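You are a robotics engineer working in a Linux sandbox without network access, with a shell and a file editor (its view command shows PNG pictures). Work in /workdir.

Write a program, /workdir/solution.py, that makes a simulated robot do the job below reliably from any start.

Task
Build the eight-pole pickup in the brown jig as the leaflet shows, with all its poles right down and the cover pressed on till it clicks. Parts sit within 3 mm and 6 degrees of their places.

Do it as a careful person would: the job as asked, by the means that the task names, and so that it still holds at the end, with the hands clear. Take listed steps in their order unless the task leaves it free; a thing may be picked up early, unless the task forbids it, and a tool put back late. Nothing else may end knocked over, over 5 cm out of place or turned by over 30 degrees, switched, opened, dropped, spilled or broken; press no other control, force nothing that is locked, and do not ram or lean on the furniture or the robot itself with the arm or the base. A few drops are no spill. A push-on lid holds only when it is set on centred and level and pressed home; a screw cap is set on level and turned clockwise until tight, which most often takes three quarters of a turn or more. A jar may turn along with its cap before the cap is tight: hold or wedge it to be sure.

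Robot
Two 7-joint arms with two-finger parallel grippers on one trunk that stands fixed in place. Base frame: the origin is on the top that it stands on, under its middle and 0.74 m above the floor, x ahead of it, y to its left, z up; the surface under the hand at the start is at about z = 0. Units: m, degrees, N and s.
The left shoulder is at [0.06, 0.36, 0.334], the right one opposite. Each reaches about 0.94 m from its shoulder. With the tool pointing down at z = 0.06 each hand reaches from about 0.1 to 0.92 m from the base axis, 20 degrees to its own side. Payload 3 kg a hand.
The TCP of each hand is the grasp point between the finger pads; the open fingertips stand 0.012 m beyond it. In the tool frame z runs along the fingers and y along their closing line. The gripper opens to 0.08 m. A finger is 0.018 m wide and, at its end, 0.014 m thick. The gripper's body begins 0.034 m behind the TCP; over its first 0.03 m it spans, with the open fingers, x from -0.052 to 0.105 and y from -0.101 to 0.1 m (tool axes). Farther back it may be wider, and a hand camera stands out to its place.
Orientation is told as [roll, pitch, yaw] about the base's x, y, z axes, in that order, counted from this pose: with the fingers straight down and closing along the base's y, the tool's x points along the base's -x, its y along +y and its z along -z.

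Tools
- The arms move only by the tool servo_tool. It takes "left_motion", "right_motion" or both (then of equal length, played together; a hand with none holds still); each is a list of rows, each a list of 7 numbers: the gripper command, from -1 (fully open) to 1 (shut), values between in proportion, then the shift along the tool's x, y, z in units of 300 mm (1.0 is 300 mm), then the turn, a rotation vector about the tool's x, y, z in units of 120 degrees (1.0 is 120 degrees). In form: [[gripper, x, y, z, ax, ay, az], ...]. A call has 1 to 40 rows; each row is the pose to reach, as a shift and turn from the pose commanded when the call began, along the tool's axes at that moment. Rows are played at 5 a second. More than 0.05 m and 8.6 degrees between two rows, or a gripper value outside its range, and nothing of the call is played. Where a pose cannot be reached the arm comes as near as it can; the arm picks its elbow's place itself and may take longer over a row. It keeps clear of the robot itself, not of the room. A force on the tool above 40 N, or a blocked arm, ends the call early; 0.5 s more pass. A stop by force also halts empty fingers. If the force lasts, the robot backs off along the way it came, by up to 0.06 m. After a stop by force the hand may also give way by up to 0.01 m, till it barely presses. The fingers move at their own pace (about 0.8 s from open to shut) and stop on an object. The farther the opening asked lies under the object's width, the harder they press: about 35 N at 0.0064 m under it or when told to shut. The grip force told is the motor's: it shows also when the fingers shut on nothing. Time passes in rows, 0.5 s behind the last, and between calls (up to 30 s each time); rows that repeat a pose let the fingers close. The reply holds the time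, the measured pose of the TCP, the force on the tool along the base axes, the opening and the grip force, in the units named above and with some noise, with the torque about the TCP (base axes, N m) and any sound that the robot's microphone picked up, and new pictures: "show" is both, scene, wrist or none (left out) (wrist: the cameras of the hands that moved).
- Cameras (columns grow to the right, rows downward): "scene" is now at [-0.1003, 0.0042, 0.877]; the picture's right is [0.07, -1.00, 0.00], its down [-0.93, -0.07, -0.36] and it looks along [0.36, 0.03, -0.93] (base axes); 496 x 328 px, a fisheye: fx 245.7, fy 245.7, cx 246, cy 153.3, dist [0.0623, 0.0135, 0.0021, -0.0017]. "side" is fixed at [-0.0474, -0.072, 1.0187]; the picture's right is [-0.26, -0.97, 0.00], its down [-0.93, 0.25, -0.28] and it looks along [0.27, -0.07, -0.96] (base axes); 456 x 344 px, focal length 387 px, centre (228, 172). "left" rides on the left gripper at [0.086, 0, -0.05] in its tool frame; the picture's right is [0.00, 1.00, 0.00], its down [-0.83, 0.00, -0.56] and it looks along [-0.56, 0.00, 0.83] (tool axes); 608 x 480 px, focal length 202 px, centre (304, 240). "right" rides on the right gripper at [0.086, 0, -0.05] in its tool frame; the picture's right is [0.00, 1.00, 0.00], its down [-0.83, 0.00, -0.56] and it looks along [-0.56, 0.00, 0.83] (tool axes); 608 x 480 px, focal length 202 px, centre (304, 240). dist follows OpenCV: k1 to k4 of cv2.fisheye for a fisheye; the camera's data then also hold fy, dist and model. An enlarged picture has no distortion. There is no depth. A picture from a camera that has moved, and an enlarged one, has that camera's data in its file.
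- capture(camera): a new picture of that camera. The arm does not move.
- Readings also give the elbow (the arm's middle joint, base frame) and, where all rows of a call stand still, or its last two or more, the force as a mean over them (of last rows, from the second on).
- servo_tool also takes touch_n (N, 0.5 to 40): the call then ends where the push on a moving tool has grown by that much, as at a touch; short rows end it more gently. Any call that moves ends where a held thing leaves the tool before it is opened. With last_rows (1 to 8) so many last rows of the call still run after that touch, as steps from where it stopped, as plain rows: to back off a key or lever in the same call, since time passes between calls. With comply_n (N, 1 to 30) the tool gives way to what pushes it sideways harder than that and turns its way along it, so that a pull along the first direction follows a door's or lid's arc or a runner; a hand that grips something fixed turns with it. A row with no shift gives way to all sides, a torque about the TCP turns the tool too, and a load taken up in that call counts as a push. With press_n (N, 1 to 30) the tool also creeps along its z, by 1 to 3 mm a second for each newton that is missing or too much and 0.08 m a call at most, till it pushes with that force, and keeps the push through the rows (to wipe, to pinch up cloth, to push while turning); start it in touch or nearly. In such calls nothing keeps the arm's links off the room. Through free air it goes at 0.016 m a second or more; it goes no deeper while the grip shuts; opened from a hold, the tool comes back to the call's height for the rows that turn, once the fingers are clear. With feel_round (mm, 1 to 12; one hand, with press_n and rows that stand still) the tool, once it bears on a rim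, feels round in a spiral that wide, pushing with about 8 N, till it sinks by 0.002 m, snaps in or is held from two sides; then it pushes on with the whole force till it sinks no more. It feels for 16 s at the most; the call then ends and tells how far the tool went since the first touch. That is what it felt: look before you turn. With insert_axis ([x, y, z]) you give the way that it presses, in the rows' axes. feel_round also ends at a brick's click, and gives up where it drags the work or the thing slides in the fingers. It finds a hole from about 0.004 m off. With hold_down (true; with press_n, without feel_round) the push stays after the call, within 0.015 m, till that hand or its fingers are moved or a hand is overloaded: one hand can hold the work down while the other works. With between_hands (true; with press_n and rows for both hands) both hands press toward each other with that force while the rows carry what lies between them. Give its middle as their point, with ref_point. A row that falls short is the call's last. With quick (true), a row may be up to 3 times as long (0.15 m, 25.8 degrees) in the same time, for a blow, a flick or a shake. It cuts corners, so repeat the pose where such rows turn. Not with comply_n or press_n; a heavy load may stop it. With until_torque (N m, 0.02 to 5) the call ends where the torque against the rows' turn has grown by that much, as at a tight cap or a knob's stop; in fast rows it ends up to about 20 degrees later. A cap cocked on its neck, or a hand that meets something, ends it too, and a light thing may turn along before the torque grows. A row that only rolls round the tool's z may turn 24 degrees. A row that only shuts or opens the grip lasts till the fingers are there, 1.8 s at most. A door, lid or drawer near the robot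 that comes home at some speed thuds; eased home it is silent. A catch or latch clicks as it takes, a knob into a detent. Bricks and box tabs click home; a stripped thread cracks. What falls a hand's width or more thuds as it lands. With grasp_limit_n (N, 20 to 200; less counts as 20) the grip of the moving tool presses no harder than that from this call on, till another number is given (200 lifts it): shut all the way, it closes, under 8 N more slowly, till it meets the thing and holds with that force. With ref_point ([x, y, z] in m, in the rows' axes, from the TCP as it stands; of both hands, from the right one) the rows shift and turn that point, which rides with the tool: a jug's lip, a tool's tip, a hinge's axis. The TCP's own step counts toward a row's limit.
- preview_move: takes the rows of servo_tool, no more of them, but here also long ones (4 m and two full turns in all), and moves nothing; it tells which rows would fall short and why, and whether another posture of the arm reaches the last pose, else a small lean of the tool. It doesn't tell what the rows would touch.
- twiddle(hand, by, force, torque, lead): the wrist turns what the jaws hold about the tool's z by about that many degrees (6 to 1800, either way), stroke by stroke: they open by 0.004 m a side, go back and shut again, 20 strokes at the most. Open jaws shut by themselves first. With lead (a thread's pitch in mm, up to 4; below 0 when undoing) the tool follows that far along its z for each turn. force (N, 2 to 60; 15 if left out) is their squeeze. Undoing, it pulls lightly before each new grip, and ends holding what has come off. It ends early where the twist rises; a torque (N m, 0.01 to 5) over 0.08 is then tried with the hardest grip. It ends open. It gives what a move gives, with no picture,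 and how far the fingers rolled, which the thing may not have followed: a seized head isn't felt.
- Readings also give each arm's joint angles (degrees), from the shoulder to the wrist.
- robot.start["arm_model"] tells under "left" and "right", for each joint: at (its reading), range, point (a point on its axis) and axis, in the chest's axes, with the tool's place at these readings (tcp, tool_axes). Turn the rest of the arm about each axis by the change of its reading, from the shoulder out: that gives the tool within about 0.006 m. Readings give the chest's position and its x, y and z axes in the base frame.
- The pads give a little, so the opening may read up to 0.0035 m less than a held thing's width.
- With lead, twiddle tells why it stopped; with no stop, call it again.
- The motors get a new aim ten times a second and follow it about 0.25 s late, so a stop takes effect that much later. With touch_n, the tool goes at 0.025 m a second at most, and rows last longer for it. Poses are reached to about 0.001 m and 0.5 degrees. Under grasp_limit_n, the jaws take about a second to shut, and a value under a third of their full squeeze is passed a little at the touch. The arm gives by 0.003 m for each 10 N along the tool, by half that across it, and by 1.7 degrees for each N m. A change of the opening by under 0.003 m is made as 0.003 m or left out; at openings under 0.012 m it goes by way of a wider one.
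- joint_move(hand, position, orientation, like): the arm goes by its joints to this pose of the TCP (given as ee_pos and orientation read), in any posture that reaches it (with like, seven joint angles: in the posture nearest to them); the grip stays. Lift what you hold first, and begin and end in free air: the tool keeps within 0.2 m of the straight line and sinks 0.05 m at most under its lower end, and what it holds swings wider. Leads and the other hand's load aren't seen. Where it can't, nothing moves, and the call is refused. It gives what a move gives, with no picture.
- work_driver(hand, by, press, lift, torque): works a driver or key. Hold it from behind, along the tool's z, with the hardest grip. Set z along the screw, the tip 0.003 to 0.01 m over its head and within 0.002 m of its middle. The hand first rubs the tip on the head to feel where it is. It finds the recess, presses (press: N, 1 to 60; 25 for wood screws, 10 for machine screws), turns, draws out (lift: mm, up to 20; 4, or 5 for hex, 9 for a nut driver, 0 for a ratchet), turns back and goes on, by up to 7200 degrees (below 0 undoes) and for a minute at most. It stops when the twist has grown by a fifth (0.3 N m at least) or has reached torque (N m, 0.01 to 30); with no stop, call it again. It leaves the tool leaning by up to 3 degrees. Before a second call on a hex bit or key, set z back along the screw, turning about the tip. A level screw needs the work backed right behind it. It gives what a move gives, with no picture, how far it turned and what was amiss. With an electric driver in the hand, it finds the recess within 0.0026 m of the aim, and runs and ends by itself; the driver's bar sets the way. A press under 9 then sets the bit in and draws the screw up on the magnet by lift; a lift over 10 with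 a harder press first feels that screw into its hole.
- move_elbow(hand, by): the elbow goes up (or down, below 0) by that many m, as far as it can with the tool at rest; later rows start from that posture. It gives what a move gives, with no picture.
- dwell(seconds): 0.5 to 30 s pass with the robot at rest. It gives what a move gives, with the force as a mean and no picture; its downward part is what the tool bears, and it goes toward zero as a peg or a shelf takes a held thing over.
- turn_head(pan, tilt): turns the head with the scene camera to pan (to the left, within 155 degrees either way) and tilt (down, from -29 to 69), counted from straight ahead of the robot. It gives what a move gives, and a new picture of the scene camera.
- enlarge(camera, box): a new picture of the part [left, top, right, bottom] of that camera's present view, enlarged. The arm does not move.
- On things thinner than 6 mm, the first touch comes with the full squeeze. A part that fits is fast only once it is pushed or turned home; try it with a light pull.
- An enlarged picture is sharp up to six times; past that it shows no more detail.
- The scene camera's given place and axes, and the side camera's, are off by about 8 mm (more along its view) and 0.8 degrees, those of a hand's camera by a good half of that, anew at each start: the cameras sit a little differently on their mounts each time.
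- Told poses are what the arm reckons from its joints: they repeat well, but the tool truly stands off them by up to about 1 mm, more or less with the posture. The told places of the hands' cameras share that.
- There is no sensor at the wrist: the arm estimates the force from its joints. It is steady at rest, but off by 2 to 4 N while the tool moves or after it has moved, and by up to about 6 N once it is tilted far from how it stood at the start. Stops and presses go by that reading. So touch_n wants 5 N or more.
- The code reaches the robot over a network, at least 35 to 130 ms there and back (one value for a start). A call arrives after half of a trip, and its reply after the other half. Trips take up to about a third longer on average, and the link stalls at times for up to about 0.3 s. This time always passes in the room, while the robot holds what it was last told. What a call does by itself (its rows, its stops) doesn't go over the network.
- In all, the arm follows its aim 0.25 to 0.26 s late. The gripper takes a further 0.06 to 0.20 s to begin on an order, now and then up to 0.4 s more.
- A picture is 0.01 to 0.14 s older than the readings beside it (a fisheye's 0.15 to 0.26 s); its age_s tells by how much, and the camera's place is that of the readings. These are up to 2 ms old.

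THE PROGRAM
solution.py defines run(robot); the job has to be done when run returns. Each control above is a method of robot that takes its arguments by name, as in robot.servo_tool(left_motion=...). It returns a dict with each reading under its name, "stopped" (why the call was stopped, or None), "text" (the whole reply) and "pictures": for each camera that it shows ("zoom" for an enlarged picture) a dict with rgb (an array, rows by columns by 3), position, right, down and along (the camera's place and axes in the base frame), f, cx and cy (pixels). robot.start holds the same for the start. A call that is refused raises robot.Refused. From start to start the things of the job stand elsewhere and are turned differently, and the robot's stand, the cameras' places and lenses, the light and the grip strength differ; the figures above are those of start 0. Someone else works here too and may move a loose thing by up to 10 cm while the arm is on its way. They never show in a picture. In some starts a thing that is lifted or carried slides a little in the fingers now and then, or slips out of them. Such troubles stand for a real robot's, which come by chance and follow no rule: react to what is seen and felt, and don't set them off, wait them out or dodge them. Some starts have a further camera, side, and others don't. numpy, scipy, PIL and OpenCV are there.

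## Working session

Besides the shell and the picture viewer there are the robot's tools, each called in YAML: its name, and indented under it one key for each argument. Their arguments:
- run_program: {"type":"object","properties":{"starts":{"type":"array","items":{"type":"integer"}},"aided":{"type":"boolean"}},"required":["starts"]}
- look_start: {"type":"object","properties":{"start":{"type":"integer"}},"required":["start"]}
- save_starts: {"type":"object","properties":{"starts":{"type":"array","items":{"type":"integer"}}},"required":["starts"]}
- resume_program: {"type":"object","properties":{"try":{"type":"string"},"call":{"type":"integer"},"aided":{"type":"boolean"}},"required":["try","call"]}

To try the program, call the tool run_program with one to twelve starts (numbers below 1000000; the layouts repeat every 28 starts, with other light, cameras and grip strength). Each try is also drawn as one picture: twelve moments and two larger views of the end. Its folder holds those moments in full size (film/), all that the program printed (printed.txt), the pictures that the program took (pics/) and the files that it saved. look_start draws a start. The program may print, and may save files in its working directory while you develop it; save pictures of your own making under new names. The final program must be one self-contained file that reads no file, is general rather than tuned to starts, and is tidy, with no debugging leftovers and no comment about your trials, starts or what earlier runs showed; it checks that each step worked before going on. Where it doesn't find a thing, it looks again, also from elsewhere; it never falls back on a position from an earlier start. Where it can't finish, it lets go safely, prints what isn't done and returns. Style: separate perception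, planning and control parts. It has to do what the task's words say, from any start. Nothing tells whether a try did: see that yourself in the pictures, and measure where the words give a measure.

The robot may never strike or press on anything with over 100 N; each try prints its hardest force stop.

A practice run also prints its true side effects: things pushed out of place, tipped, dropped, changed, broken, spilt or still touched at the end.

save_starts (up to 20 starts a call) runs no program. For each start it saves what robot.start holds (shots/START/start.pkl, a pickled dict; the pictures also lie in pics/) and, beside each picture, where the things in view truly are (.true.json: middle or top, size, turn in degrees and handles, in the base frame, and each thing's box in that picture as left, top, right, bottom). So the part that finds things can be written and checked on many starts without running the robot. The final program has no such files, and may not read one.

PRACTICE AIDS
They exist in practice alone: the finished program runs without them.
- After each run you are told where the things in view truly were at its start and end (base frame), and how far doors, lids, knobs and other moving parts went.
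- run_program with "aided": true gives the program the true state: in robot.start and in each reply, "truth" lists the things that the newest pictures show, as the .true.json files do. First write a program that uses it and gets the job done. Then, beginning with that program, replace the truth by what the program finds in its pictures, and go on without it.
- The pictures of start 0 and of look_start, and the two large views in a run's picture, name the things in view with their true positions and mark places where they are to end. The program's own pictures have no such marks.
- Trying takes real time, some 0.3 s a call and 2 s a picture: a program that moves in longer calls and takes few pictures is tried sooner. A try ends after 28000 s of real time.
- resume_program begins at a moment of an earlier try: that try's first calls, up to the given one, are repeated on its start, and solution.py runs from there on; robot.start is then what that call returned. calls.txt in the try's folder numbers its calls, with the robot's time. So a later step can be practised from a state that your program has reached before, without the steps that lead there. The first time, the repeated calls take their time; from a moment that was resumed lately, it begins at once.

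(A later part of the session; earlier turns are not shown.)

```bash
cd /workdir && ls && wc -l src/*.py && cat mk.sh && cat src/80_task.py
```

```text
b.py
b2.py
ba.py
benches
c.py
c2.py
dev.py
dims.py
dims2.py
drops.pkl
ds.py
ed.py
explib.py
he_b.pkl
lay.py
lib.py
mk.sh
off.py
pics
pv.pkl
pvf.pkl
py
runs
shots
show.py
solution.py
src
start0
sv.py
t_c2.py
t_cache.py
t_cal.py
t_cl.py
t_cl2.py
t_cl3.py
t_cl4.py
t_d.py
t_f.py
t_face.py
t_ik.py
t_ln.py
t_ln2.py
t_ly.py
t_pl.py
t_pl2.py
t_pole.py
t_pv.py
t_pv2.py
t_st.py
t_st2.py
t_sv.py
t_sv2.py
t_sv3.py
t_sv4.py
t_v.py
t_vis.py
t_why.py
tr.sh
v
x1.py
x2.py
x3.py
xutil.py
   234 src/10_geometry.py
   200 src/20_parts.py
   167 src/30_vision.py
   481 src/40_survey.py
    80 src/45_inspection.py
    85 src/50_kinematics.py
   556 src/60_planning.py
   177 src/70_control.py
    97 src/75_pilot.py
   280 src/80_task.py
  2357 total
#!/bin/bash
# lib.py = all sections; solution.py = lib + optional extra file
cd /workdir; cat src/[0-9]*.py > lib.py
if [ -n "$1" ]; then cat lib.py "$@" > solution.py; fi


# =============================================================================
# The task
# =============================================================================

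LOOKOUTS = {"right": ((380, -560, HIGH_UP, 0, 26), (300, -380, HIGH_UP, 0, 18)),
            "left": ((370, -220, HIGH_UP, 0, 26), (250, -40, HIGH_UP, 0, 12))}
LOOKOUT_SHIFTS = ((0, 0, 0, 0, 0), (-40, 55, 0, 0, 0), (-30, -30, 0, 0, 0))
SURVEYED = [(x, y, 0) for x in (35, 495) for y in (-700, 60)]
MOST_SETBACKS = 30


class Job:
    """Puts the parts in one by one, in the leaflet's order."""

    def __init__(self, robot):
        self.bench = Bench()
        self.arms = {hand: Arm(robot, hand) for hand in HANDS}
        self.planner = Planner(self.bench, self.arms)
        self.pilot = Pilot(self.arms, self.planner.reach, self.bench)
        self.grip, self.surveys = None, 0

    def build(self):
        """Works till all is done or nothing more helps."""
        must_look, setbacks, moves = True, 0, 0
        while self.left_to_do() and setbacks < MOST_SETBACKS and moves < 200:
            shape, moves = self.left_to_do()[0], moves + 1
            try:
                if must_look or not any(thing.shape is shape for thing in self.bench.loose):
                    self.survey()
                must_look = False
                self.advance(shape)
            except Setback as setback:
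                print(f"Setback: {setback}.")
                must_look, setbacks = must_look or isinstance(setback, Lost), setbacks + 1

    def left_to_do(self):
        built = [thing.shape for thing in self.bench.built]
        return [shape for shape, count in PARTS for _ in range(count - built.count(shape))]

    def survey(self):
        """Looks over the whole bench with both hands, each time from other places."""
        shift, self.surveys = LOOKOUT_SHIFTS[self.surveys % len(LOOKOUT_SHIFTS)], self.surveys + 1
        close, wide = [], []
        for hand, stations in LOOKOUTS.items():
            arm = self.pilot.engage(hand)
            self.pilot.rise(arm)
            for station in stations:
                if self.pilot.hop(arm, tool_pose(*np.add(station, shift))) and (arm.calibrated or arm.calibrate()):
                    wide.append(arm.overview())
                    close.append(arm.mosaic(SURVEYED))
        if not close or not self.bench.read_survey(close, wide):
            raise Lost("the jig does not show")

    def advance(self, shape):
        """Makes one move towards getting a part of this kind into its seat."""
        move = self.planner.next_move(shape)
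        if move is None:
            for reach in self.planner.reach.values():
                reach.refused.clear()
            raise Lost(f"no {shape.name} is found where it can be taken")
        arm = self.pilot.engage(move.hand)
        self.planner.hand = move.hand
        if not all(self.pilot.can_reach(arm, stance.tool, stance.posture) for stance in (move.start, move.end)):
            return None
        self.approach(arm, move)
        if move.drags:
            return self.drag(arm, move)
        try:
            self.take(arm, move)
            self.carry(arm, move)
            if move.seat:
                self.insert(arm, move)
            else:
                self.set_down(arm, move.goal, move.end.opening)
        except Setback:
            self.empty_hand(arm, move)
            raise

    # ------------------------------------------------------------------------- looking closely

    def look_at(self, arm, thing, shift=4.0, turn=3.0, focus=None, view=None, hidden_by=()):
        """Finds a thing again near its last place; False if it is in view and not there."""
        view = view or arm.look_at(bounds_of(thing, shift + 3))
        screens = [*self.bench.screens(thing), *hidden_by]
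        looks = Thing(self.bench.looks_of(thing), thing.pose)
        if share_seen(looks, view, screens) < 0.15:
            return True
        fit = sighting(looks, view, screens, shift, turn, focus)
        if fit.support > 0.3:
            self.bench.move(thing, fit.pose)
        return fit.support > 0.3

    def look_at_seat(self, arm, seat, part):
        """Finds the jig and then what the part goes onto; gives the close view of both."""
        mouth = seat.pose[:3, 3] + HANDLING[seat.shape].mouth * UP
        if not self.look_at(arm, self.bench.jig, focus=mouth, hidden_by=[part.hull]):
            raise Lost("the jig is not where it was")
        view = arm.look_at(np.vstack([bounds_of(part), bounds_of(Thing(seat.shape, seat.pose), 10.0)]))
        mouth = seat.pose[:3, 3] + HANDLING[seat.shape].mouth * UP
        if seat.mate is not self.bench.jig:
            self.look_at(arm, seat.mate, 2.0, 1.5, mouth, view, [part.hull])
        return view

    # ------------------------------------------------------------------------- taking and setting down

    def approach(self, arm, move):
        """Hovers over the part and fits the grasp to what shows from there."""
        thing, start = move.thing, move.start
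        self.planner.tried.append(start.tool)
        arm.asked_opening = start.opening
        self.pilot.travel(arm, start.tool, start.posture)
        thing.pose = start.tool @ inverse(move.hold)
        for other in [thing, *self.bench.near_hand(start.tool, start.opening, thing)]:
            if not self.look_at(arm, other):
                self.bench.doubted.append(other)
                raise Lost(f"the {other.shape.name} is not where it was")
        start.tool = thing.pose @ move.hold
        if Room(self.bench, [thing]).spare(start.tool, start.opening, rise=25.0) < -0.6:
            raise Setback(f"there is less room round the {thing.shape.name} than it seemed")

    def take(self, arm, move):
        thing, tool = move.thing, move.start.tool
        arm.align(hovering(tool, thing.hull.high[2] + 4), 0.7)
        if arm.lower(tool, 8.0) > 1.5:
            raise Lost(f"the fingers meet something beside the {thing.shape.name}")
        arm.set_opening(0.0, rest=5)
        if abs(arm.opening - thing.shape.size[1] + 1) > 2.5:
            raise Lost(f"the fingers do not shut on the {thing.shape.name}")
        self.bench.loose.remove(thing)
        centred = arm.pose @ inverse(move.hold)
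        thing.pose = raised(centred, thing.pose[2, 3] - centred[2, 3])
        self.grip = Grip(thing, arm.pose, arm.look_at(bounds_of(thing)), self.bench.screens(thing))

    def check_grip(self, arm):
        if abs(arm.opening - self.grip.thing.shape.size[1] + 1) > 3.5:
            name, self.grip = self.grip.thing.shape.name, None
            raise Lost(f"the {name} has slipped out of the fingers")

    def carry(self, arm, move):
        self.pilot.lift(arm, self.grip.load)
        self.check_grip(arm)
        self.pilot.travel(arm, move.goal @ inverse(self.grip.pose), move.end.posture, self.grip.load)
        self.check_grip(arm)
        self.grip.thing.pose = arm.pose @ self.grip.pose

    def set_down(self, arm, goal, opening):
        thing = self.grip.thing
        self.grip.follow_slide(arm.pose, arm.look_at(bounds_of(thing, 10.0)), self.bench.screens(thing))
        arm.lower(raised(goal @ inverse(self.grip.pose), -2.0))
        self.check_grip(arm)
        self.let_go(arm, opening)
        thing.pose = flattened(goal, 0.0)
        self.bench.loose.append(thing)

    def let_go(self, arm, opening):
        released = [Thing(self.grip.thing.shape, arm.pose @ self.grip.pose)] if self.grip else []
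        self.grip = None
        arm.set_opening(opening, rest=4)
        self.pilot.lift(arm, over=released)

    def empty_hand(self, arm, move):
        """After a setback: a part that is still held goes back to where it came from."""
        if self.grip:
            self.check_grip(arm)
            self.pilot.lift(arm, self.grip.load)
            goal = move.start.tool @ inverse(move.hold)
            tool = goal @ inverse(self.grip.pose)
            self.pilot.travel(arm, tool, move.start.posture, self.grip.load)
            self.grip.thing.pose = arm.pose @ self.grip.pose
            self.set_down(arm, goal, move.start.opening)
        else:
            self.let_go(arm, move.start.opening)

    def drag(self, arm, move):
        """Draws a part along the bench under the fingertips."""
        thing, goal = move.thing, move.goal
        arm.lower(raised(move.start.tool, -3.0))
        arm.press(8.0, [raised(move.end.tool, arm.aim[2, 3] - move.end.tool[2, 3])])
        self.pilot.lift(arm)
        distance, angle = gap_between(thing.pose, goal)
        start = thing.pose
        for share in (0.8, 0.25):
            thing.pose = blend(start, goal, share)
            if self.look_at(arm, thing, 5 + 0.3 * distance, 5 + 0.3 * angle):
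                return
        raise Lost(f"the {thing.shape.name} has not followed the fingers")

    # ------------------------------------------------------------------------- building

    def insert(self, arm, move):
        """Sets the held part into its seat, lets go and checks that it sits right down."""
        seat, grip, handling = move.seat, self.grip, HANDLING[move.seat.shape]
        thing, turn = grip.thing, motion(rz=yaw_of(inverse(seat.pose) @ move.goal))
        for _ in range(3):
            view = self.look_at_seat(arm, seat, thing)
            if not grip.follow_slide(arm.pose, view, self.bench.screens(thing)):
                raise Setback(f"the {thing.shape.name} does not show in the fingers")
            tool = seat.pose @ turn @ inverse(grip.pose)
            lift, opening = lowest_release(Room(self.bench), thing.shape, tool)
            if lift is None:
                raise Setback(f"the {thing.shape.name} is held so that it cannot be set in")
            arm.align(raised(tool, handling.mouth + 2.5), 0.3, thing.shape.size[0] / 2)
            entered = self.enter(arm, thing.shape, tool, lift)
            self.check_grip(arm)
            if entered:
                break
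            self.pilot.lift(arm, grip.load)
            self.check_grip(arm)
            thing.pose = arm.pose @ grip.pose
        else:
            raise Setback(f"the {thing.shape.name} does not go in")
        clicked = thing.shape is not COVER or self.press_home(arm)
        self.let_go(arm, opening)
        for attempt in range(4):
            thing.pose = seat.pose @ turn
            if self.sits(arm, seat, thing) and clicked:
                thing.mate = seat.mate
                return self.bench.built.append(thing)
            if attempt < 3:
                arm, clicked = self.settle(seat, 2.0 + attempt)
        raise Lost(f"the {thing.shape.name} does not sit right")

    def settle(self, seat, radius):
        """Presses on a part that lies high and works it round in a small circle; True at a click."""
        part = Thing(seat.shape, seat.pose)
        presses = self.planner.presses(part, Room(self.bench))
        if not presses:
            raise Lost(f"the {seat.shape.name} cannot be pressed down")
        _, hand, _, stance = presses[0]
        arm = self.pilot.engage(hand)
        arm.asked_opening = stance.opening
        self.pilot.travel(arm, stance.tool, stance.posture, over=[Thing(seat.shape, raised(seat.pose, 8))])
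        arm.lower(raised(stance.tool, -2.0))
        circle = [shifted(arm.aim, (*point, 0)) for point in radius * ring(1.0, pieces=12)]
        arm.press(6.0, [*circle, circle[0], arm.aim])
        clicked = seat.shape is not COVER or self.press_home(arm)
        self.pilot.lift(arm, over=[Thing(seat.shape, raised(seat.pose, 4))])
        arm.set_opening(seat.shape.size[1] + 15, rest=4)
        return arm, clicked

    def enter(self, arm, shape, tool, lift):
        """Lowers the part into its seat, feeling round for it if it comes down on the rim."""
        low_enough = lift + min(2.8 if shape is COVER else 1.5, (HANDLING[shape].mouth - lift) / 2 + 0.4)
        arm.lower(raised(tool, lift if shape is POLE else lift - 4))
        if arm.pose[2, 3] - tool[2, 3] > low_enough:
            arm.press(10.0, feel_round=3)
        return arm.pose[2, 3] - tool[2, 3] <= low_enough

    @staticmethod
    def press_home(arm):
        """Presses harder and harder until the click is heard."""
        for force in (20.0, 26.0, 30.0):
            arm.press(force)
            if arm.reply.get("heard") == "snap":
                return True
        return False

    def sits(self, arm, seat, thing):
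        turn = inverse(seat.pose) @ thing.pose
        view = self.look_at_seat(arm, seat, thing)
        thing.pose = seat.pose @ turn
        pose = seated_pose(thing, view, self.bench.screens(thing))
        if pose is not None:
            thing.pose = pose
        return pose is not None

    def finish(self):
        """Takes the hands clear and tells what is left undone."""
        for arm in self.arms.values():
            self.pilot.rise(arm)
        left = self.left_to_do()
        print("Not put in: " + ", ".join(shape.name for shape in left) if left else "The pickup is built.")


def run(robot):
    job = Job(robot)
    job.build()
    job.finish()
```

```bash
cd /workdir && cat src/60_planning.py
```

```text
COLUMNS = (((60, 360, 0), (60, 360, 333), 0), ((60, -360, 0), (60, -360, 333), 0), ((0, 0, 0), (-130, 0, 850), 25))
RIGHT_HOUSING = np.array([(71, -434, 333), (49, -286, 333)], float)
HAND_POINTS = np.vstack([*(BODY_SOLIDS[0].corners * (1, share, 1) for share in (1, 0.5, 0)),
                         BODY_SOLIDS[1].corners, BODY_SOLIDS[2].corners, [(0, 0, -130), (0, 0, -207), (0, 0, -250)]])
HAND_BERTH = np.r_[np.full(len(HAND_POINTS) - 11, 99.0), np.full(8, 104.0), np.full(3, 120.0)]
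FOREARM_BERTH, HOUSING_BERTH = 183.0, 110.0
HEADROOM = 52.0
DOUBTFUL, HOPELESS = 25.0, -12.0


class Reach:
    """Which postures of one arm keep clear of the robot itself and of the leaflets."""

    def __init__(self, linkage, bench):
        self.linkage, self.bench = linkage, bench
        self.refused, self._known = [], {}

    def clearance(self, joints):
        """Millimetres to spare in each of these postures, and the height of its elbow."""
        places, tools = self.linkage.skeleton(joints)
        hand = HAND_POINTS @ tools[:, :3, :3].transpose(0, 2, 1) + tools[:, None, :3, 3]
        elbow, wrist = places[:, 3], places[:, 5]
        forearm = wrist[:, None] + np.array([0, 0.15, 0.3, 0.6, 1.0])[:, None] * (elbow - wrist)[:, None]
        spare = [forearm[..., 2] - 125, elbow[:, 2:] - 200]
        for foot, top, slimmer in COLUMNS:
            axis = np.array(foot, float), np.array(top, float)
            spare.append(distance_to_segment(hand, *axis) - HAND_BERTH + slimmer)
            spare.append(distance_to_segment(forearm, *axis) - FOREARM_BERTH + 2 * slimmer)
        if self.linkage.shoulder[1] > 0:
            spare.append(distance_to_segment(hand[:, -2:], *RIGHT_HOUSING) - HOUSING_BERTH)
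        spare += [leaflet.hull.distance(forearm) - 100 for leaflet in self.bench.leaflets]
        return np.hstack(spare).min(axis=1), elbow[:, 2]

    def options(self, tool):
        """The clear postures that reach this pose, and how awkward each is."""
        joints = self.linkage.postures(tool)
        joints = joints[(self.linkage.slack(joints) > 4) & (joints[:, 3] > 37)]
        if not len(joints):
            return joints, np.zeros(0)
        spare, elbow = self.clearance(joints)
        shortages = np.stack([20 - self.linkage.slack(joints), 55 - joints[:, 3], 20 - spare, (420 - elbow) / 8])
        strain = ((shortages.clip(0) / 12) ** 2).sum(axis=0) + ((joints[:, [2, 4]] / 70) ** 2).sum(axis=1)
        return joints[spare > HOPELESS], (strain + 0.4 * (3 - spare).clip(0))[spare > HOPELESS]

    def near(self, tool, joints):
        """The clear posture for this pose that is the best to go to from the given one, or None."""
        options, strain = self.options(tool)
        return options[np.argmin(np.linalg.norm(options - joints, axis=1) / 15 + strain)] if len(options) else None

    def plain_turn(self, tool, joints):
        """The change of yaw on the way from this posture to the pose; None if the arm has to be rearranged."""
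        goal = self.near(tool, joints)
        if goal is None or np.abs(goal - joints)[[2, 4]].max() > 60 or min(goal[5], joints[5]) < 8:
            return None
        poses = self.linkage.skeleton(np.linspace(joints, goal, 20))[1]
        return wrapped(np.diff([station_of(pose)[3] for pose in poses])).sum()

    def best(self, tool):
        """The least strain and its posture for working at this pose and just above it."""
        key = tuple(station_of(tool).round())
        if key not in self._known:
            self._known[key] = np.inf, None
            low, low_strain = self.options(tool)
            high, high_strain = self.options(raised(tool, HEADROOM)) if len(low) else (low, low_strain)
            if len(high):
                change = np.linalg.norm(low[:, None] - high, axis=2)
                strain = np.maximum(low_strain[:, None], high_strain) + ((change - 15).clip(0) / 10) ** 2
                if strain.min() < 18:
                    self._known[key] = strain.min(), low[strain.min(axis=1).argmin()]
        strain, posture = self._known[key]
        for other, spare in self.refused if posture is not None else ():
            if np.all(np.array(gap_between(tool, other)) < (25, 12)) and self.spare(posture) < spare + 3:
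                return np.inf, None
        return strain, posture

    def spare(self, posture):
        return min(self.clearance(posture)[0][0], DOUBTFUL)

    def refuse(self, tool, posture):
        """Rules out this pose and those near it that leave the arm no more room."""
        self.refused.append((tool, self.spare(posture)))


# ----------------------------------------------------------------------------- room for the hand

FOOT_OUTLINE = [(x, side * y) for side in (-1, 1) for x, y in ((73, 12), (62, 38), (10, 90), (-15, 98), (-150, 98))]
ARM_FEET = [Solid.prism(FOOT_OUTLINE, 0, 140).placed(motion(60, y)) for y in (-360, 360)]
CRUISING_HEIGHT = 40.0
FINGER_MARGIN, BODY_MARGIN = 1.0, 3.0


def way_up(tool):
    """The way out of a grasp: as near to straight up as the faces of the jaws allow."""
    return unit(UP - tool[2, 1] * tool[:3, 1])


class Room:
    """The solids that a hand has to keep clear of."""

    def __init__(self, bench, without=()):
        self.solids = [*ARM_FEET, *bench.guitar, *bench.jig.solids,
                       *(LEAFLET.hull.placed(leaflet.pose @ motion(-5)) for leaflet in bench.leaflets),
                       *(thing.hull for thing in bench.fixtures)]
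        for thing in bench.built + bench.loose:
            if thing not in without:
                self.solids += thing.solids if thing.shape is BASEPLATE else [thing.hull]
        self.lows = np.array([solid.low for solid in self.solids])
        self.highs = np.array([solid.high for solid in self.solids])
        self._admitted = {}

    def gap(self, solid, enough):
        """The distance to the nearest solid, if it is less than enough."""
        near = np.flatnonzero((np.maximum(self.lows - solid.high, solid.low - self.highs) < enough).all(axis=1))
        return min([enough, *(solid.separation(self.solids[k]) for k in near)])

    def spare(self, tool, opening, load=(), rise=0.0, enough=0.0):
        """Millimetres to spare beyond the margins, for a hand that may rise so far from here."""
        fingers = finger_solids(round(opening, 1))
        for solid, margin in [*((solid, FINGER_MARGIN) for solid in [*fingers, *load]),
                              *((solid, BODY_MARGIN) for solid in BODY_SOLIDS)]:
            solid = solid.placed(tool).swept(rise * way_up(tool)) if rise else solid.placed(tool)
            enough = min(self.gap(solid, enough + margin), solid.low[2]) - margin
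            if enough < 0:
                break
        return enough

    def admits(self, tool, opening, rise=25.0):
        key = (tool.tobytes(), opening, rise)
        if key not in self._admitted:
            self._admitted[key] = self.spare(tool, opening, rise=rise) >= 0
        return self._admitted[key]


def lowest_point(tool, load=()):
    return min(solid.placed(tool).low[2] for solid in [*finger_solids(20.0), *BODY_SOLIDS[:3], *load])


def passing_height(bench, *others):
    """The height at which a hand and its load pass over the parts, loose or built."""
    return max([CRUISING_HEIGHT, *(thing.hull.high[2] + 9 for thing in [*bench.built, *bench.loose, *others])])


def hovering(tool, floor, load=()):
    """The lowest pose above this one at which the hand and its load are over that floor."""
    return raised(tool, max(0.0, floor - lowest_point(tool, load)))


# ----------------------------------------------------------------------------- routes

def between(start, end, stride=20.0, turn=10.0):
    """Poses from one station to another, the last included."""
    count = int(max(np.linalg.norm(end[:3] - start[:3]) / stride, np.abs(end[3:] - start[3:]).max() / turn)) + 1
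    return [tool_pose(*(start + (end - start) * (k + 1) / count)) for k in range(count)]


def is_free(room, poses, opening, load):
    """Whether the hand keeps its distance along the way, or at least as much as it has at the ends."""
    ends = (poses[0], poses[-1])
    wanted = min(room.spare(pose, opening, load, enough=6.0) for pose in ends) - 0.5
    floor = min(CRUISING_HEIGHT, *(lowest_point(pose, load) for pose in ends)) - 3
    return all(lowest_point(pose, load) > floor and room.spare(pose, opening, load, enough=6.0) >= wanted
               for pose in poses[1:-1])


def servo_routes(room, start, goal, turn, opening, load):
    """Paths of the tool that are free, the plainest first; turn is a hint of the change of yaw."""
    first, last = station_of(start), station_of(goal)
    last[3] = first[3] + turn + wrapped(last[3] - first[3] - turn)
    middle = (first + last) / 2
    for extra, via in itertools.product((0, 18, 45, 120), (None, (320, middle[1]), (370, middle[1]), (250, -150))):
        height = min(first[2], last[2]) + extra
        stations = [np.r_[end[:2], max(end[2], height), end[3:]] for end in (first, last)]
        if via is not None:
            stations[1:1] = [np.r_[via, end[2:]] for end in stations]
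        stations = [first, *stations, last]
        legs = [leg for leg in zip(stations, stations[1:]) if np.abs(leg[1] - leg[0]).max() > 0.5]
        if is_free(room, [start, *(pose for leg in legs for pose in between(*leg)), goal], opening, load):
            paths = [between(*leg, 150, 40) for leg in legs]
            yield [pose for path in paths for pose in [*path, path[-1]]][:-2] + [goal]


def joint_routes(room, reach, start, goal, opening, load):
    """Series of postures from one to another that are free, the shortest first."""
    def tool_at(joints):
        return reach.linkage.skeleton(joints)[1]

    def above(joints):
        tool = tool_at(joints)[0]
        outward = unit((tool[:3, 3] - reach.linkage.shoulder) * (1, 1, 0))
        lifted = (reach.near(shifted(tool, shift), joints) for shift in (90 * UP, 90 * UP + 70 * outward, 260 * UP))
        return [None, *(posture for posture in lifted if posture is not None)]

    hubs = [None]
    for place in ((300, 0.6 * reach.linkage.shoulder[1], 400), (330, 1.3 * reach.linkage.shoulder[1], 400)):
        hub = reach.best(tool_pose(*place))[1]
        if hub is not None:
            hubs.append(np.r_[hub[:6], (start[6] + goal[6]) / 2])
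    routes = [np.array([posture for posture in (start, *stops, goal) if posture is not None])
              for stops in itertools.product(above(start), hubs, above(goal))]
    for route in sorted(routes, key=lambda route: np.linalg.norm(np.diff(route, axis=0), axis=1).sum()):
        legs = [np.linspace(a, b, int(np.abs(b - a).max() / 5) + 2) for a, b in zip(route, route[1:])]
        spare = reach.clearance(np.vstack(legs))[0]
        if spare.min() > min(spare[0], 0) - 8 and is_free(room, tool_at(np.vstack(legs)), opening, load):
            yield [posture for leg in legs for posture in leg[:0:-12][::-1]]


# ----------------------------------------------------------------------------- moves

@dataclass(frozen=True)
class Handling:
    """How a kind of part is taken, dragged and set in."""
    flank: float     # height of the sides that it is held by
    tips: tuple      # heights of the fingertips over its foot
    offsets: tuple   # places of the grip along it
    back: tuple      # height of the face that the fingertips drag it by, and their opening
    mouth: float     # height over its seat at which it begins to enter
    entry: float     # how far it has to have entered before it is let go

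    @property
    def drop(self):
        """The greatest height over its seat at which it may be let go."""
        return self.mouth - self.entry


HANDLING = {
    BASEPLATE: Handling(8.0, (1.5, 3.8), (0, 6, -6, 15, -15, 25, -25, 34, -34), (2.2, 2.0), 2.85, 2.5),
    MAGNET: Handling(6.0, (3.3,), (0, 8, -8, 16, -16, 23, -23), (6.0, 22.0), 4.7, 1.4),
    COIL: Handling(12.0, (7.0,), (0, 10, -10, 20, -20, 28, -28), (12.0, 36.0), 10.0, 3.5),
    POLE: Handling(24.0, (15.0, 18.5), (0,), (24.0, 0.0), 17.8, 6.0),
    COVER: Handling(16.0, (4.0, 9.0), (0, 10, -10, 20, -20, 32, -32), (16.0, 40.0), 19.5, 19.0),
}


@dataclass(eq=False)
class Seat:
    """The place of a part, counted from the thing that it goes on or into."""
    shape: Shape
    mate: Thing
    offset: np.ndarray

    @property
    def pose(self):
        return self.mate.pose @ self.offset


@dataclass
class Stance:
    """A pose of the tool that is free and in reach."""
    tool: np.ndarray
    opening: float
    cost: float
    posture: np.ndarray


@dataclass
class Move:
    """A part is carried, or dragged, from where the hand meets it to where the hand leaves it."""
    hand: str
    thing: Thing
    hold: np.ndarray
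    start: Stance
    end: Stance
    goal: np.ndarray
    cost: float
    seat: Seat = None
    drags: bool = False


def open_seats(bench, shape):
    """The seats for this kind of part that are still empty."""
    def built(kind):
        return [thing for thing in bench.built if thing.shape is kind]

    if shape is BASEPLATE:
        seats = [Seat(shape, bench.jig, motion(z=JIG_TOP))]
    elif shape is POLE:
        seats = [Seat(shape, coil, motion(x, 0, -5.8)) for coil in built(COIL) for x in HOLE_PLACES]
    else:
        offsets = {MAGNET: [(0, 0, 2.2)], COIL: [(0, y, 8.0) for y in ROW_PLACES], COVER: [(0, 0, 7.0)]}[shape]
        seats = [Seat(shape, built(BASEPLATE)[0], motion(*offset)) for offset in offsets]
    return [seat for seat in seats if all(gap_between(seat.pose, thing.pose)[0] > 6 for thing in built(shape))]


def tip_to_tool(pitch):
    """Where the TCP is from the fingers' lowest corner, along and above the bench."""
    sine, cosine = np.sin(np.radians(abs(pitch))), np.cos(np.radians(pitch))
    return np.sign(pitch) * (FINGERTIP * sine - 9 * cosine), FINGERTIP * cosine + 9 * sine


def width_in(shape, hold):
    """How wide a part is between jaws that are placed so."""
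    return np.abs(hold[:3, 1]) @ np.r_[shape.size[:2], HANDLING[shape].flank]


def holds_on(thing, goal):
    """Poses of the tool in the frame of a part that is to go to the goal, each with a cost."""
    if thing.lies:
        return holds_on_lying_pole(not Thing(POLE, goal).lies)
    handling = HANDLING[thing.shape]
    grounds = [(0.3 * rank, motion(z=tip)) for rank, tip in enumerate(handling.tips)]
    for roll, overlap in itertools.product((0, 10, -10, 20, -20), (6, 3)) if thing.has_fallen and thing.shape is not POLE else ():
        rolled = motion(z=handling.flank / 2, rx=roll)
        edge = transform(inverse(rolled), [(0, side * thing.shape.size[1] / 2, handling.flank) for side in (-1, 1)])[:, 2].min()
        grounds.append((abs(roll) / 8 + 3 / overlap, rolled @ motion(z=edge - overlap)))
    return [(cost + ((pitch - 4) / 18) ** 2 + (offset / 18) ** 2, ground @ tool_pose(offset, 0, tip_to_tool(pitch)[1], 0, pitch))
            for pitch in (0, 10, -10, 20, -20, 30, -27, 40, -33) for offset in handling.offsets for cost, ground in grounds]


def holds_on_lying_pole(to_stand):
    """Steep holds near one end let a pole be stood up; any hold that spans it will do to lay it elsewhere."""
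    def hold(along, skew, pitch, aside=0.0):
        ahead, above = tip_to_tool(pitch)
        return inverse(LYING_POLE) @ motion(along, rz=skew) @ tool_pose(ahead + aside, 0, 0.8 + above, 0, pitch)

    if to_stand:
        return [(cost, hold(8, 180 * (pitch < 0), pitch)) for cost, pitch in ((0, 47), (0.5, 50), (1, 43), (3, -26))]
    pitches = (0, 15, -15, 30, -27)
    across = [((pitch / 18) ** 2 + abs(along) / 8, hold(along, 0, pitch)) for pitch in pitches for along in (0, 6, -6, 10, -10)]
    endwise = [(1.5 + (pitch / 18) ** 2 + abs(aside) / 8, hold(0, 90, pitch, aside))
               for pitch in pitches for aside in ((0, 6.5, -6.5) if abs(pitch) < 20 else (0,))]
    askew = [(4 + (pitch / 18) ** 2 + abs(aside) / 2, hold(0, skew, pitch, aside - tip_to_tool(pitch)[0]))
             for pitch in (0, 10, -10) for skew in (18, -18, 36, -36, 54, -54, 72, -72) for aside in (0, 3, -3)]
    return across + endwise + askew


def likenesses(shape, pose):
    """The poses in which a part is the same as in this one."""
    if Thing(shape, pose).lies:
        return [motion(*transform(pose, (0, 0, 12)), rz=np.degrees(np.arctan2(y, x))) @ motion(ry=np.degrees(np.arccos(z)))
                @ motion(z=-12) for x, y, z in (pose[:3, 2], -pose[:3, 2])]
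    return [pose @ motion(rz=turn) for turn in range(0, 360, 15 if shape is POLE else 180)]


def levelled(tool, foot):
    """The tool turned towards upright about a part's foot, as far as the part still rights itself when let go."""
    yaw, pitch = station_of(tool)[3:5]
    pitch += np.clip(np.clip(pitch, -31, 45) - pitch, -13, 13)
    turned_tool = tool_pose(*foot, yaw, pitch) @ inverse(frame(tool[:3, :3], foot)) @ tool
    return hovering(raised(turned_tool, gap_between(tool, turned_tool)[1] / 12), 1.1)


def lowest_release(room, shape, tool):
    """The least lift over this pose at which the fingers have room to open, and their opening."""
    for lift in np.arange(0, HANDLING[shape].drop + 1.1, 0.5):
        for opening in shape.size[1] + np.array([7.0, 4.5]):
            if room.admits(raised(tool, lift), opening):
                return lift, opening
    return None, None


class Planner:
    """Chooses the next move towards getting a part into its seat."""

    def __init__(self, bench, arms):
        self.bench, self.arms = bench, arms
        self.reach = {hand: Reach(arm.linkage, bench) for hand, arm in arms.items()}
        self.hand, self.tried = "left", []

    def stance(self, hand, tool, room, openings):
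        """The stance with the first of these openings that there is room for, or None."""
        for rank, opening in enumerate(openings):
            if room.admits(tool, opening):
                strain, posture = self.reach[hand].best(tool)
                return None if posture is None else Stance(tool, opening, strain + rank, posture)
        return None

    def releases(self, hand, shape, hold, goal, room, seated):
        """The part's poses and the stances that let it go at the goal, or as high over a seat as it may be."""
        for pose in likenesses(shape, goal):
            tool = raised(pose @ hold, HANDLING[shape].drop) if seated else levelled(pose @ hold, pose[:3, 3])
            stance = self.stance(hand, tool, room, width_in(shape, hold) + np.array([7.0, 4.5]))
            if stance:
                yield pose, stance

    def ways_to_take(self, thing, goal, room, limit):
        """Effort, hand, hold and stances of each way that costs less than the limit; the plainest first."""
        choices = [(cost + 2.5 * (hand != self.hand), hand, hold) for cost, hold in holds_on(thing, goal) for hand in HANDS]
        poses = likenesses(thing.shape, thing.pose)
        for effort, hand, hold in sorted(choices, key=lambda choice: choice[0]):
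            if effort >= limit():
                return
            openings = width_in(thing.shape, hold) + np.array([11.0, 7.0, 4.5])
            stances = [self.stance(hand, pose @ hold, room, openings) for pose in poses]
            stances = [stance for stance in stances if stance and effort + stance.cost < limit()]
            if stances:
                yield effort, hand, hold, stances

    def can_take(self, thing, goal, room, limit):
        return any(self.ways_to_take(thing, goal, room, lambda: limit))

    def transfer(self, thing, goal, room, limit, seat=None):
        """The best way to carry a part to the goal at less than this cost, or None."""
        best = None
        for effort, hand, hold, starts in self.ways_to_take(thing, goal, room, lambda: best.cost if best else limit):
            for (pose, end), start in itertools.product(self.releases(hand, thing.shape, hold, goal, room, bool(seat)), starts):
                way = np.linalg.norm(start.posture - end.posture) + np.linalg.norm(start.posture - self.arms[hand].joints) / 2
                cost = effort + start.cost + end.cost + way / 300 + self.reluctance(start.tool)
                if cost < (best.cost if best else limit):
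                    best = Move(hand, thing, hold, start, end, pose, cost, seat)
        return best

    def reluctance(self, tool):
        """A cost on what has been tried before."""
        return 1.5 * sum(np.all(np.array(gap_between(tool, other)) < (5, 8)) for other in self.tried)

    def is_handy(self, shape, pose, room):
        """Whether a part that lies so can be taken plainly, with room to spare."""
        tip, opening = HANDLING[shape].tips[0], shape.size[1] + 13
        tools = (pose @ motion(rz=turn) @ tool_pose(offset, 0, tip + tip_to_tool(pitch)[1], 0, pitch)
                 for pitch in (0, 20) for offset in (0, 16, -16) for turn in (0, 180))
        return any(room.admits(tool, opening) and min(self.reach[hand].best(tool)[0] for hand in HANDS) < 5
                   for tool in tools)

    def free_spots(self, thing, origin, room, shun=None):
        """Poses on the open bench for this part, the roomy ones near the origin first."""
        (_, low), (_, high) = self.bench.area(200)
        spots = [motion(x, y, rz=yaw) for x in range(120, 420, 20) for y in np.arange(low, high, 20)
                 for yaw in ((0,) if thing.shape is POLE else (0, 45, 90, 135))]
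        spine = np.linspace(-0.5, 0.5, 5)[:, None] * (thing.shape.size[0] - thing.shape.size[1], 0, 0) + 3 * UP
        points = np.array([transform(spot, spine) for spot in spots])
        space = np.min([solid.distance(points).min(axis=1) for solid in room.solids], axis=0) - thing.shape.size[1] / 2
        places = points[:, 2]
        costs = np.linalg.norm(places - origin, axis=1) / 8 - np.minimum(space, 35)
        if shun is not None:
            costs += (120 - np.linalg.norm(places - shun.place, axis=1)).clip(0)
        return [spots[k] for k in np.argsort(costs) if space[k] > 15]

    def relay(self, thing, seat):
        """A move to a spot from which the part can go into its seat."""
        room, moves = Room(self.bench, [thing]), []
        if not self.can_take(thing, seat.pose, room, 18):
            return None
        for spot in self.free_spots(thing, (thing.place + seat.pose[:3, 3]) / 2, room)[:120:2]:
            onward = self.transfer(Thing(thing.shape, spot), seat.pose, room, 8, seat)
            move = onward and self.transfer(thing, spot, room, min([30, *(move.cost for move in moves)]) - onward.cost)
            if move:
                move.cost += onward.cost
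                moves.append(move)
            if len(moves) > 2:
                break
        return moves[-1] if moves else None

    def set_aside(self, thing, shun=None):
        """A move that sets a part on its foot on the open bench; a lying pole may first have to be laid elsewhere."""
        room = Room(self.bench, [thing])
        spots = self.free_spots(thing, thing.place, room, shun)
        handy = (spot for spot in spots[:120:2] if thing.shape is POLE or self.is_handy(thing.shape, spot, room))
        move = self.first_transfer(thing, handy, room)
        if move or not thing.lies:
            return move
        beds = ((spot @ motion(rz=yaw) @ LYING_POLE, spot) for spot in spots[:120:2] for yaw in range(0, 180, 30))
        return self.first_transfer(thing, (bed for bed, spot in beds if self.transfer(Thing(POLE, bed), spot, room, 9)), room)

    def first_transfer(self, thing, goals, room):
        """The best way to one of the first goals that the part can be carried to."""
        moves = []
        for goal in goals:
            if not self.can_take(thing, goal, room, 16):
                break
            move = self.transfer(thing, goal, room, moves[-1].cost if moves else 22)
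            moves += [move] if move else moves[-1:]
            if len(moves) > 5:
                break
        return moves[-1] if moves else None

    def places_for(self, move, shape, hold):
        """Moves that end with a held part on the open bench."""
        room, thing = Room(self.bench), Thing(shape, self.arms[move.hand].pose @ inverse(hold))
        for spot in self.free_spots(thing, thing.place, room)[:120:2]:
            goal = spot @ LYING_POLE if Thing(shape, move.goal).lies else spot
            for pose, end in self.releases(move.hand, shape, hold, goal, room, False):
                if end.cost < 8:
                    yield Move(move.hand, move.thing, hold, move.start, end, pose, end.cost)
                    break

    def presses(self, thing, room):
        """Cost, hand, hold and stance of each way to put the fingertips on a part's back; the best first."""
        (height, opening), found = HANDLING[thing.shape].back, []
        for hand, side, skew, pitch, aside in itertools.product(
                HANDS, (90, -90), (0, 20, -20), (0, -12, 15, -22, 30, -28, 42), (0, 4, -4)):
            along, above = tip_to_tool(pitch)
            hold = motion(rz=side + skew) @ tool_pose(along + aside, 0, height + above, 0, pitch)
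            stance = None if skew and aside else self.stance(hand, thing.pose @ hold, room, [opening])
            if stance:
                effort = 2.5 * (hand != self.hand) + (pitch / 15) ** 2 + abs(aside) / 3 + abs(skew) / 8
                found.append((effort + stance.cost + self.reluctance(stance.tool), hand, hold, stance))
        return sorted(found, key=lambda press: press[0])

    def drag(self, thing, room):
        """A move that draws a part along the bench by its back, to where it can be taken."""
        starts = self.presses(thing, room)[:24] if thing.shape is not POLE and not thing.has_fallen else []
        for poses in self.slides(thing, room) if starts else ():
            for cost, hand, hold, start in starts:
                end = self.stance(hand, poses[-1] @ hold, room, [start.opening])
                if end and all(room.admits(pose @ hold, start.opening, 0) for pose in poses[:-1]):
                    return Move(hand, thing, hold, start, end, poses[-1], cost + end.cost, drags=True)
        return None

    def slides(self, thing, room):
        """Free ways along the bench after most of which the part is handy; the shortest first."""
        steps = [(far * np.cos(way), far * np.sin(way), turn) for far in (14, 24, 36, 50, 66, 84)
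                 for way in np.radians(range(0, 360, 30)) for turn in (0, 25, -25, 50, -50, 75, -75)]
        snug = room.gap(thing.hull, 3.0) - 0.5
        for x, y, turn in sorted(steps, key=lambda step: np.hypot(*step[:2]) + 0.5 * abs(step[2])):
            poses = [shifted(thing.pose @ motion(rz=share * turn), (share * x, share * y, 0))
                     for share in (0.12, 0.25, 0.4, 0.55, 0.75, 1.0)]
            if (all(room.gap(thing.shape.hull.placed(pose), 3.0) >= snug for pose in poses[::-1])
                    and all(self.is_handy(thing.shape, pose, room) for pose in poses[-2:])):
                yield poses

    def unblock(self, thing):
        """A move of a loose neighbour that keeps this part from being taken or dragged."""
        others = [other for other in self.bench.loose if other is not thing]
        others = sorted(others, key=lambda other: other.hull.separation(thing.hull))[:4]
        for group in [*([other] for other in others), others[:2], others]:
            room = Room(self.bench, [thing, *group])
            if self.can_take(thing, thing.pose, room, 12) or self.drag(thing, room):
                for other in group:
                    move = self.set_aside(other, thing) or self.drag(other, Room(self.bench, [other]))
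                    if move:
                        return move
        return None

    def direct(self, things, seats, limit):
        best = None
        for seat in seats:
            for thing in things:
                room = Room(self.bench, [thing])
                best = self.transfer(thing, seat.pose, room, best.cost - 0.7 if best else limit, seat) or best
            if best:
                break
        return best

    def next_move(self, shape):
        """What has fallen onto something is cleared away first; then the part goes in, directly or not."""
        here = self.arms[self.hand].pose[:3, 3]
        loose = sorted(self.bench.loose, key=lambda thing: np.linalg.norm(thing.place - here))
        heaped = sorted((thing for thing in loose if thing.has_fallen and thing.hull.high[2] > 11.5),
                        key=lambda thing: -thing.place[2])
        wanted = [thing for thing in loose if thing.shape is shape]
        ready, seats = [thing for thing in wanted if not thing.has_fallen], open_seats(self.bench, shape)

        def moves():
            yield from map(self.set_aside, heaped)
            yield self.direct(ready, seats[:1], 3)
            yield self.direct(ready, seats[:2], 9)
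            for thing in ready:
                yield self.relay(thing, seats[0])
                yield self.drag(thing, Room(self.bench, [thing]))
            yield self.direct(ready, seats, 25)
            yield from (self.set_aside(thing) for thing in wanted if thing.has_fallen and thing not in heaped)
            yield from map(self.unblock, wanted)

        return next(filter(None, moves()), None)
```

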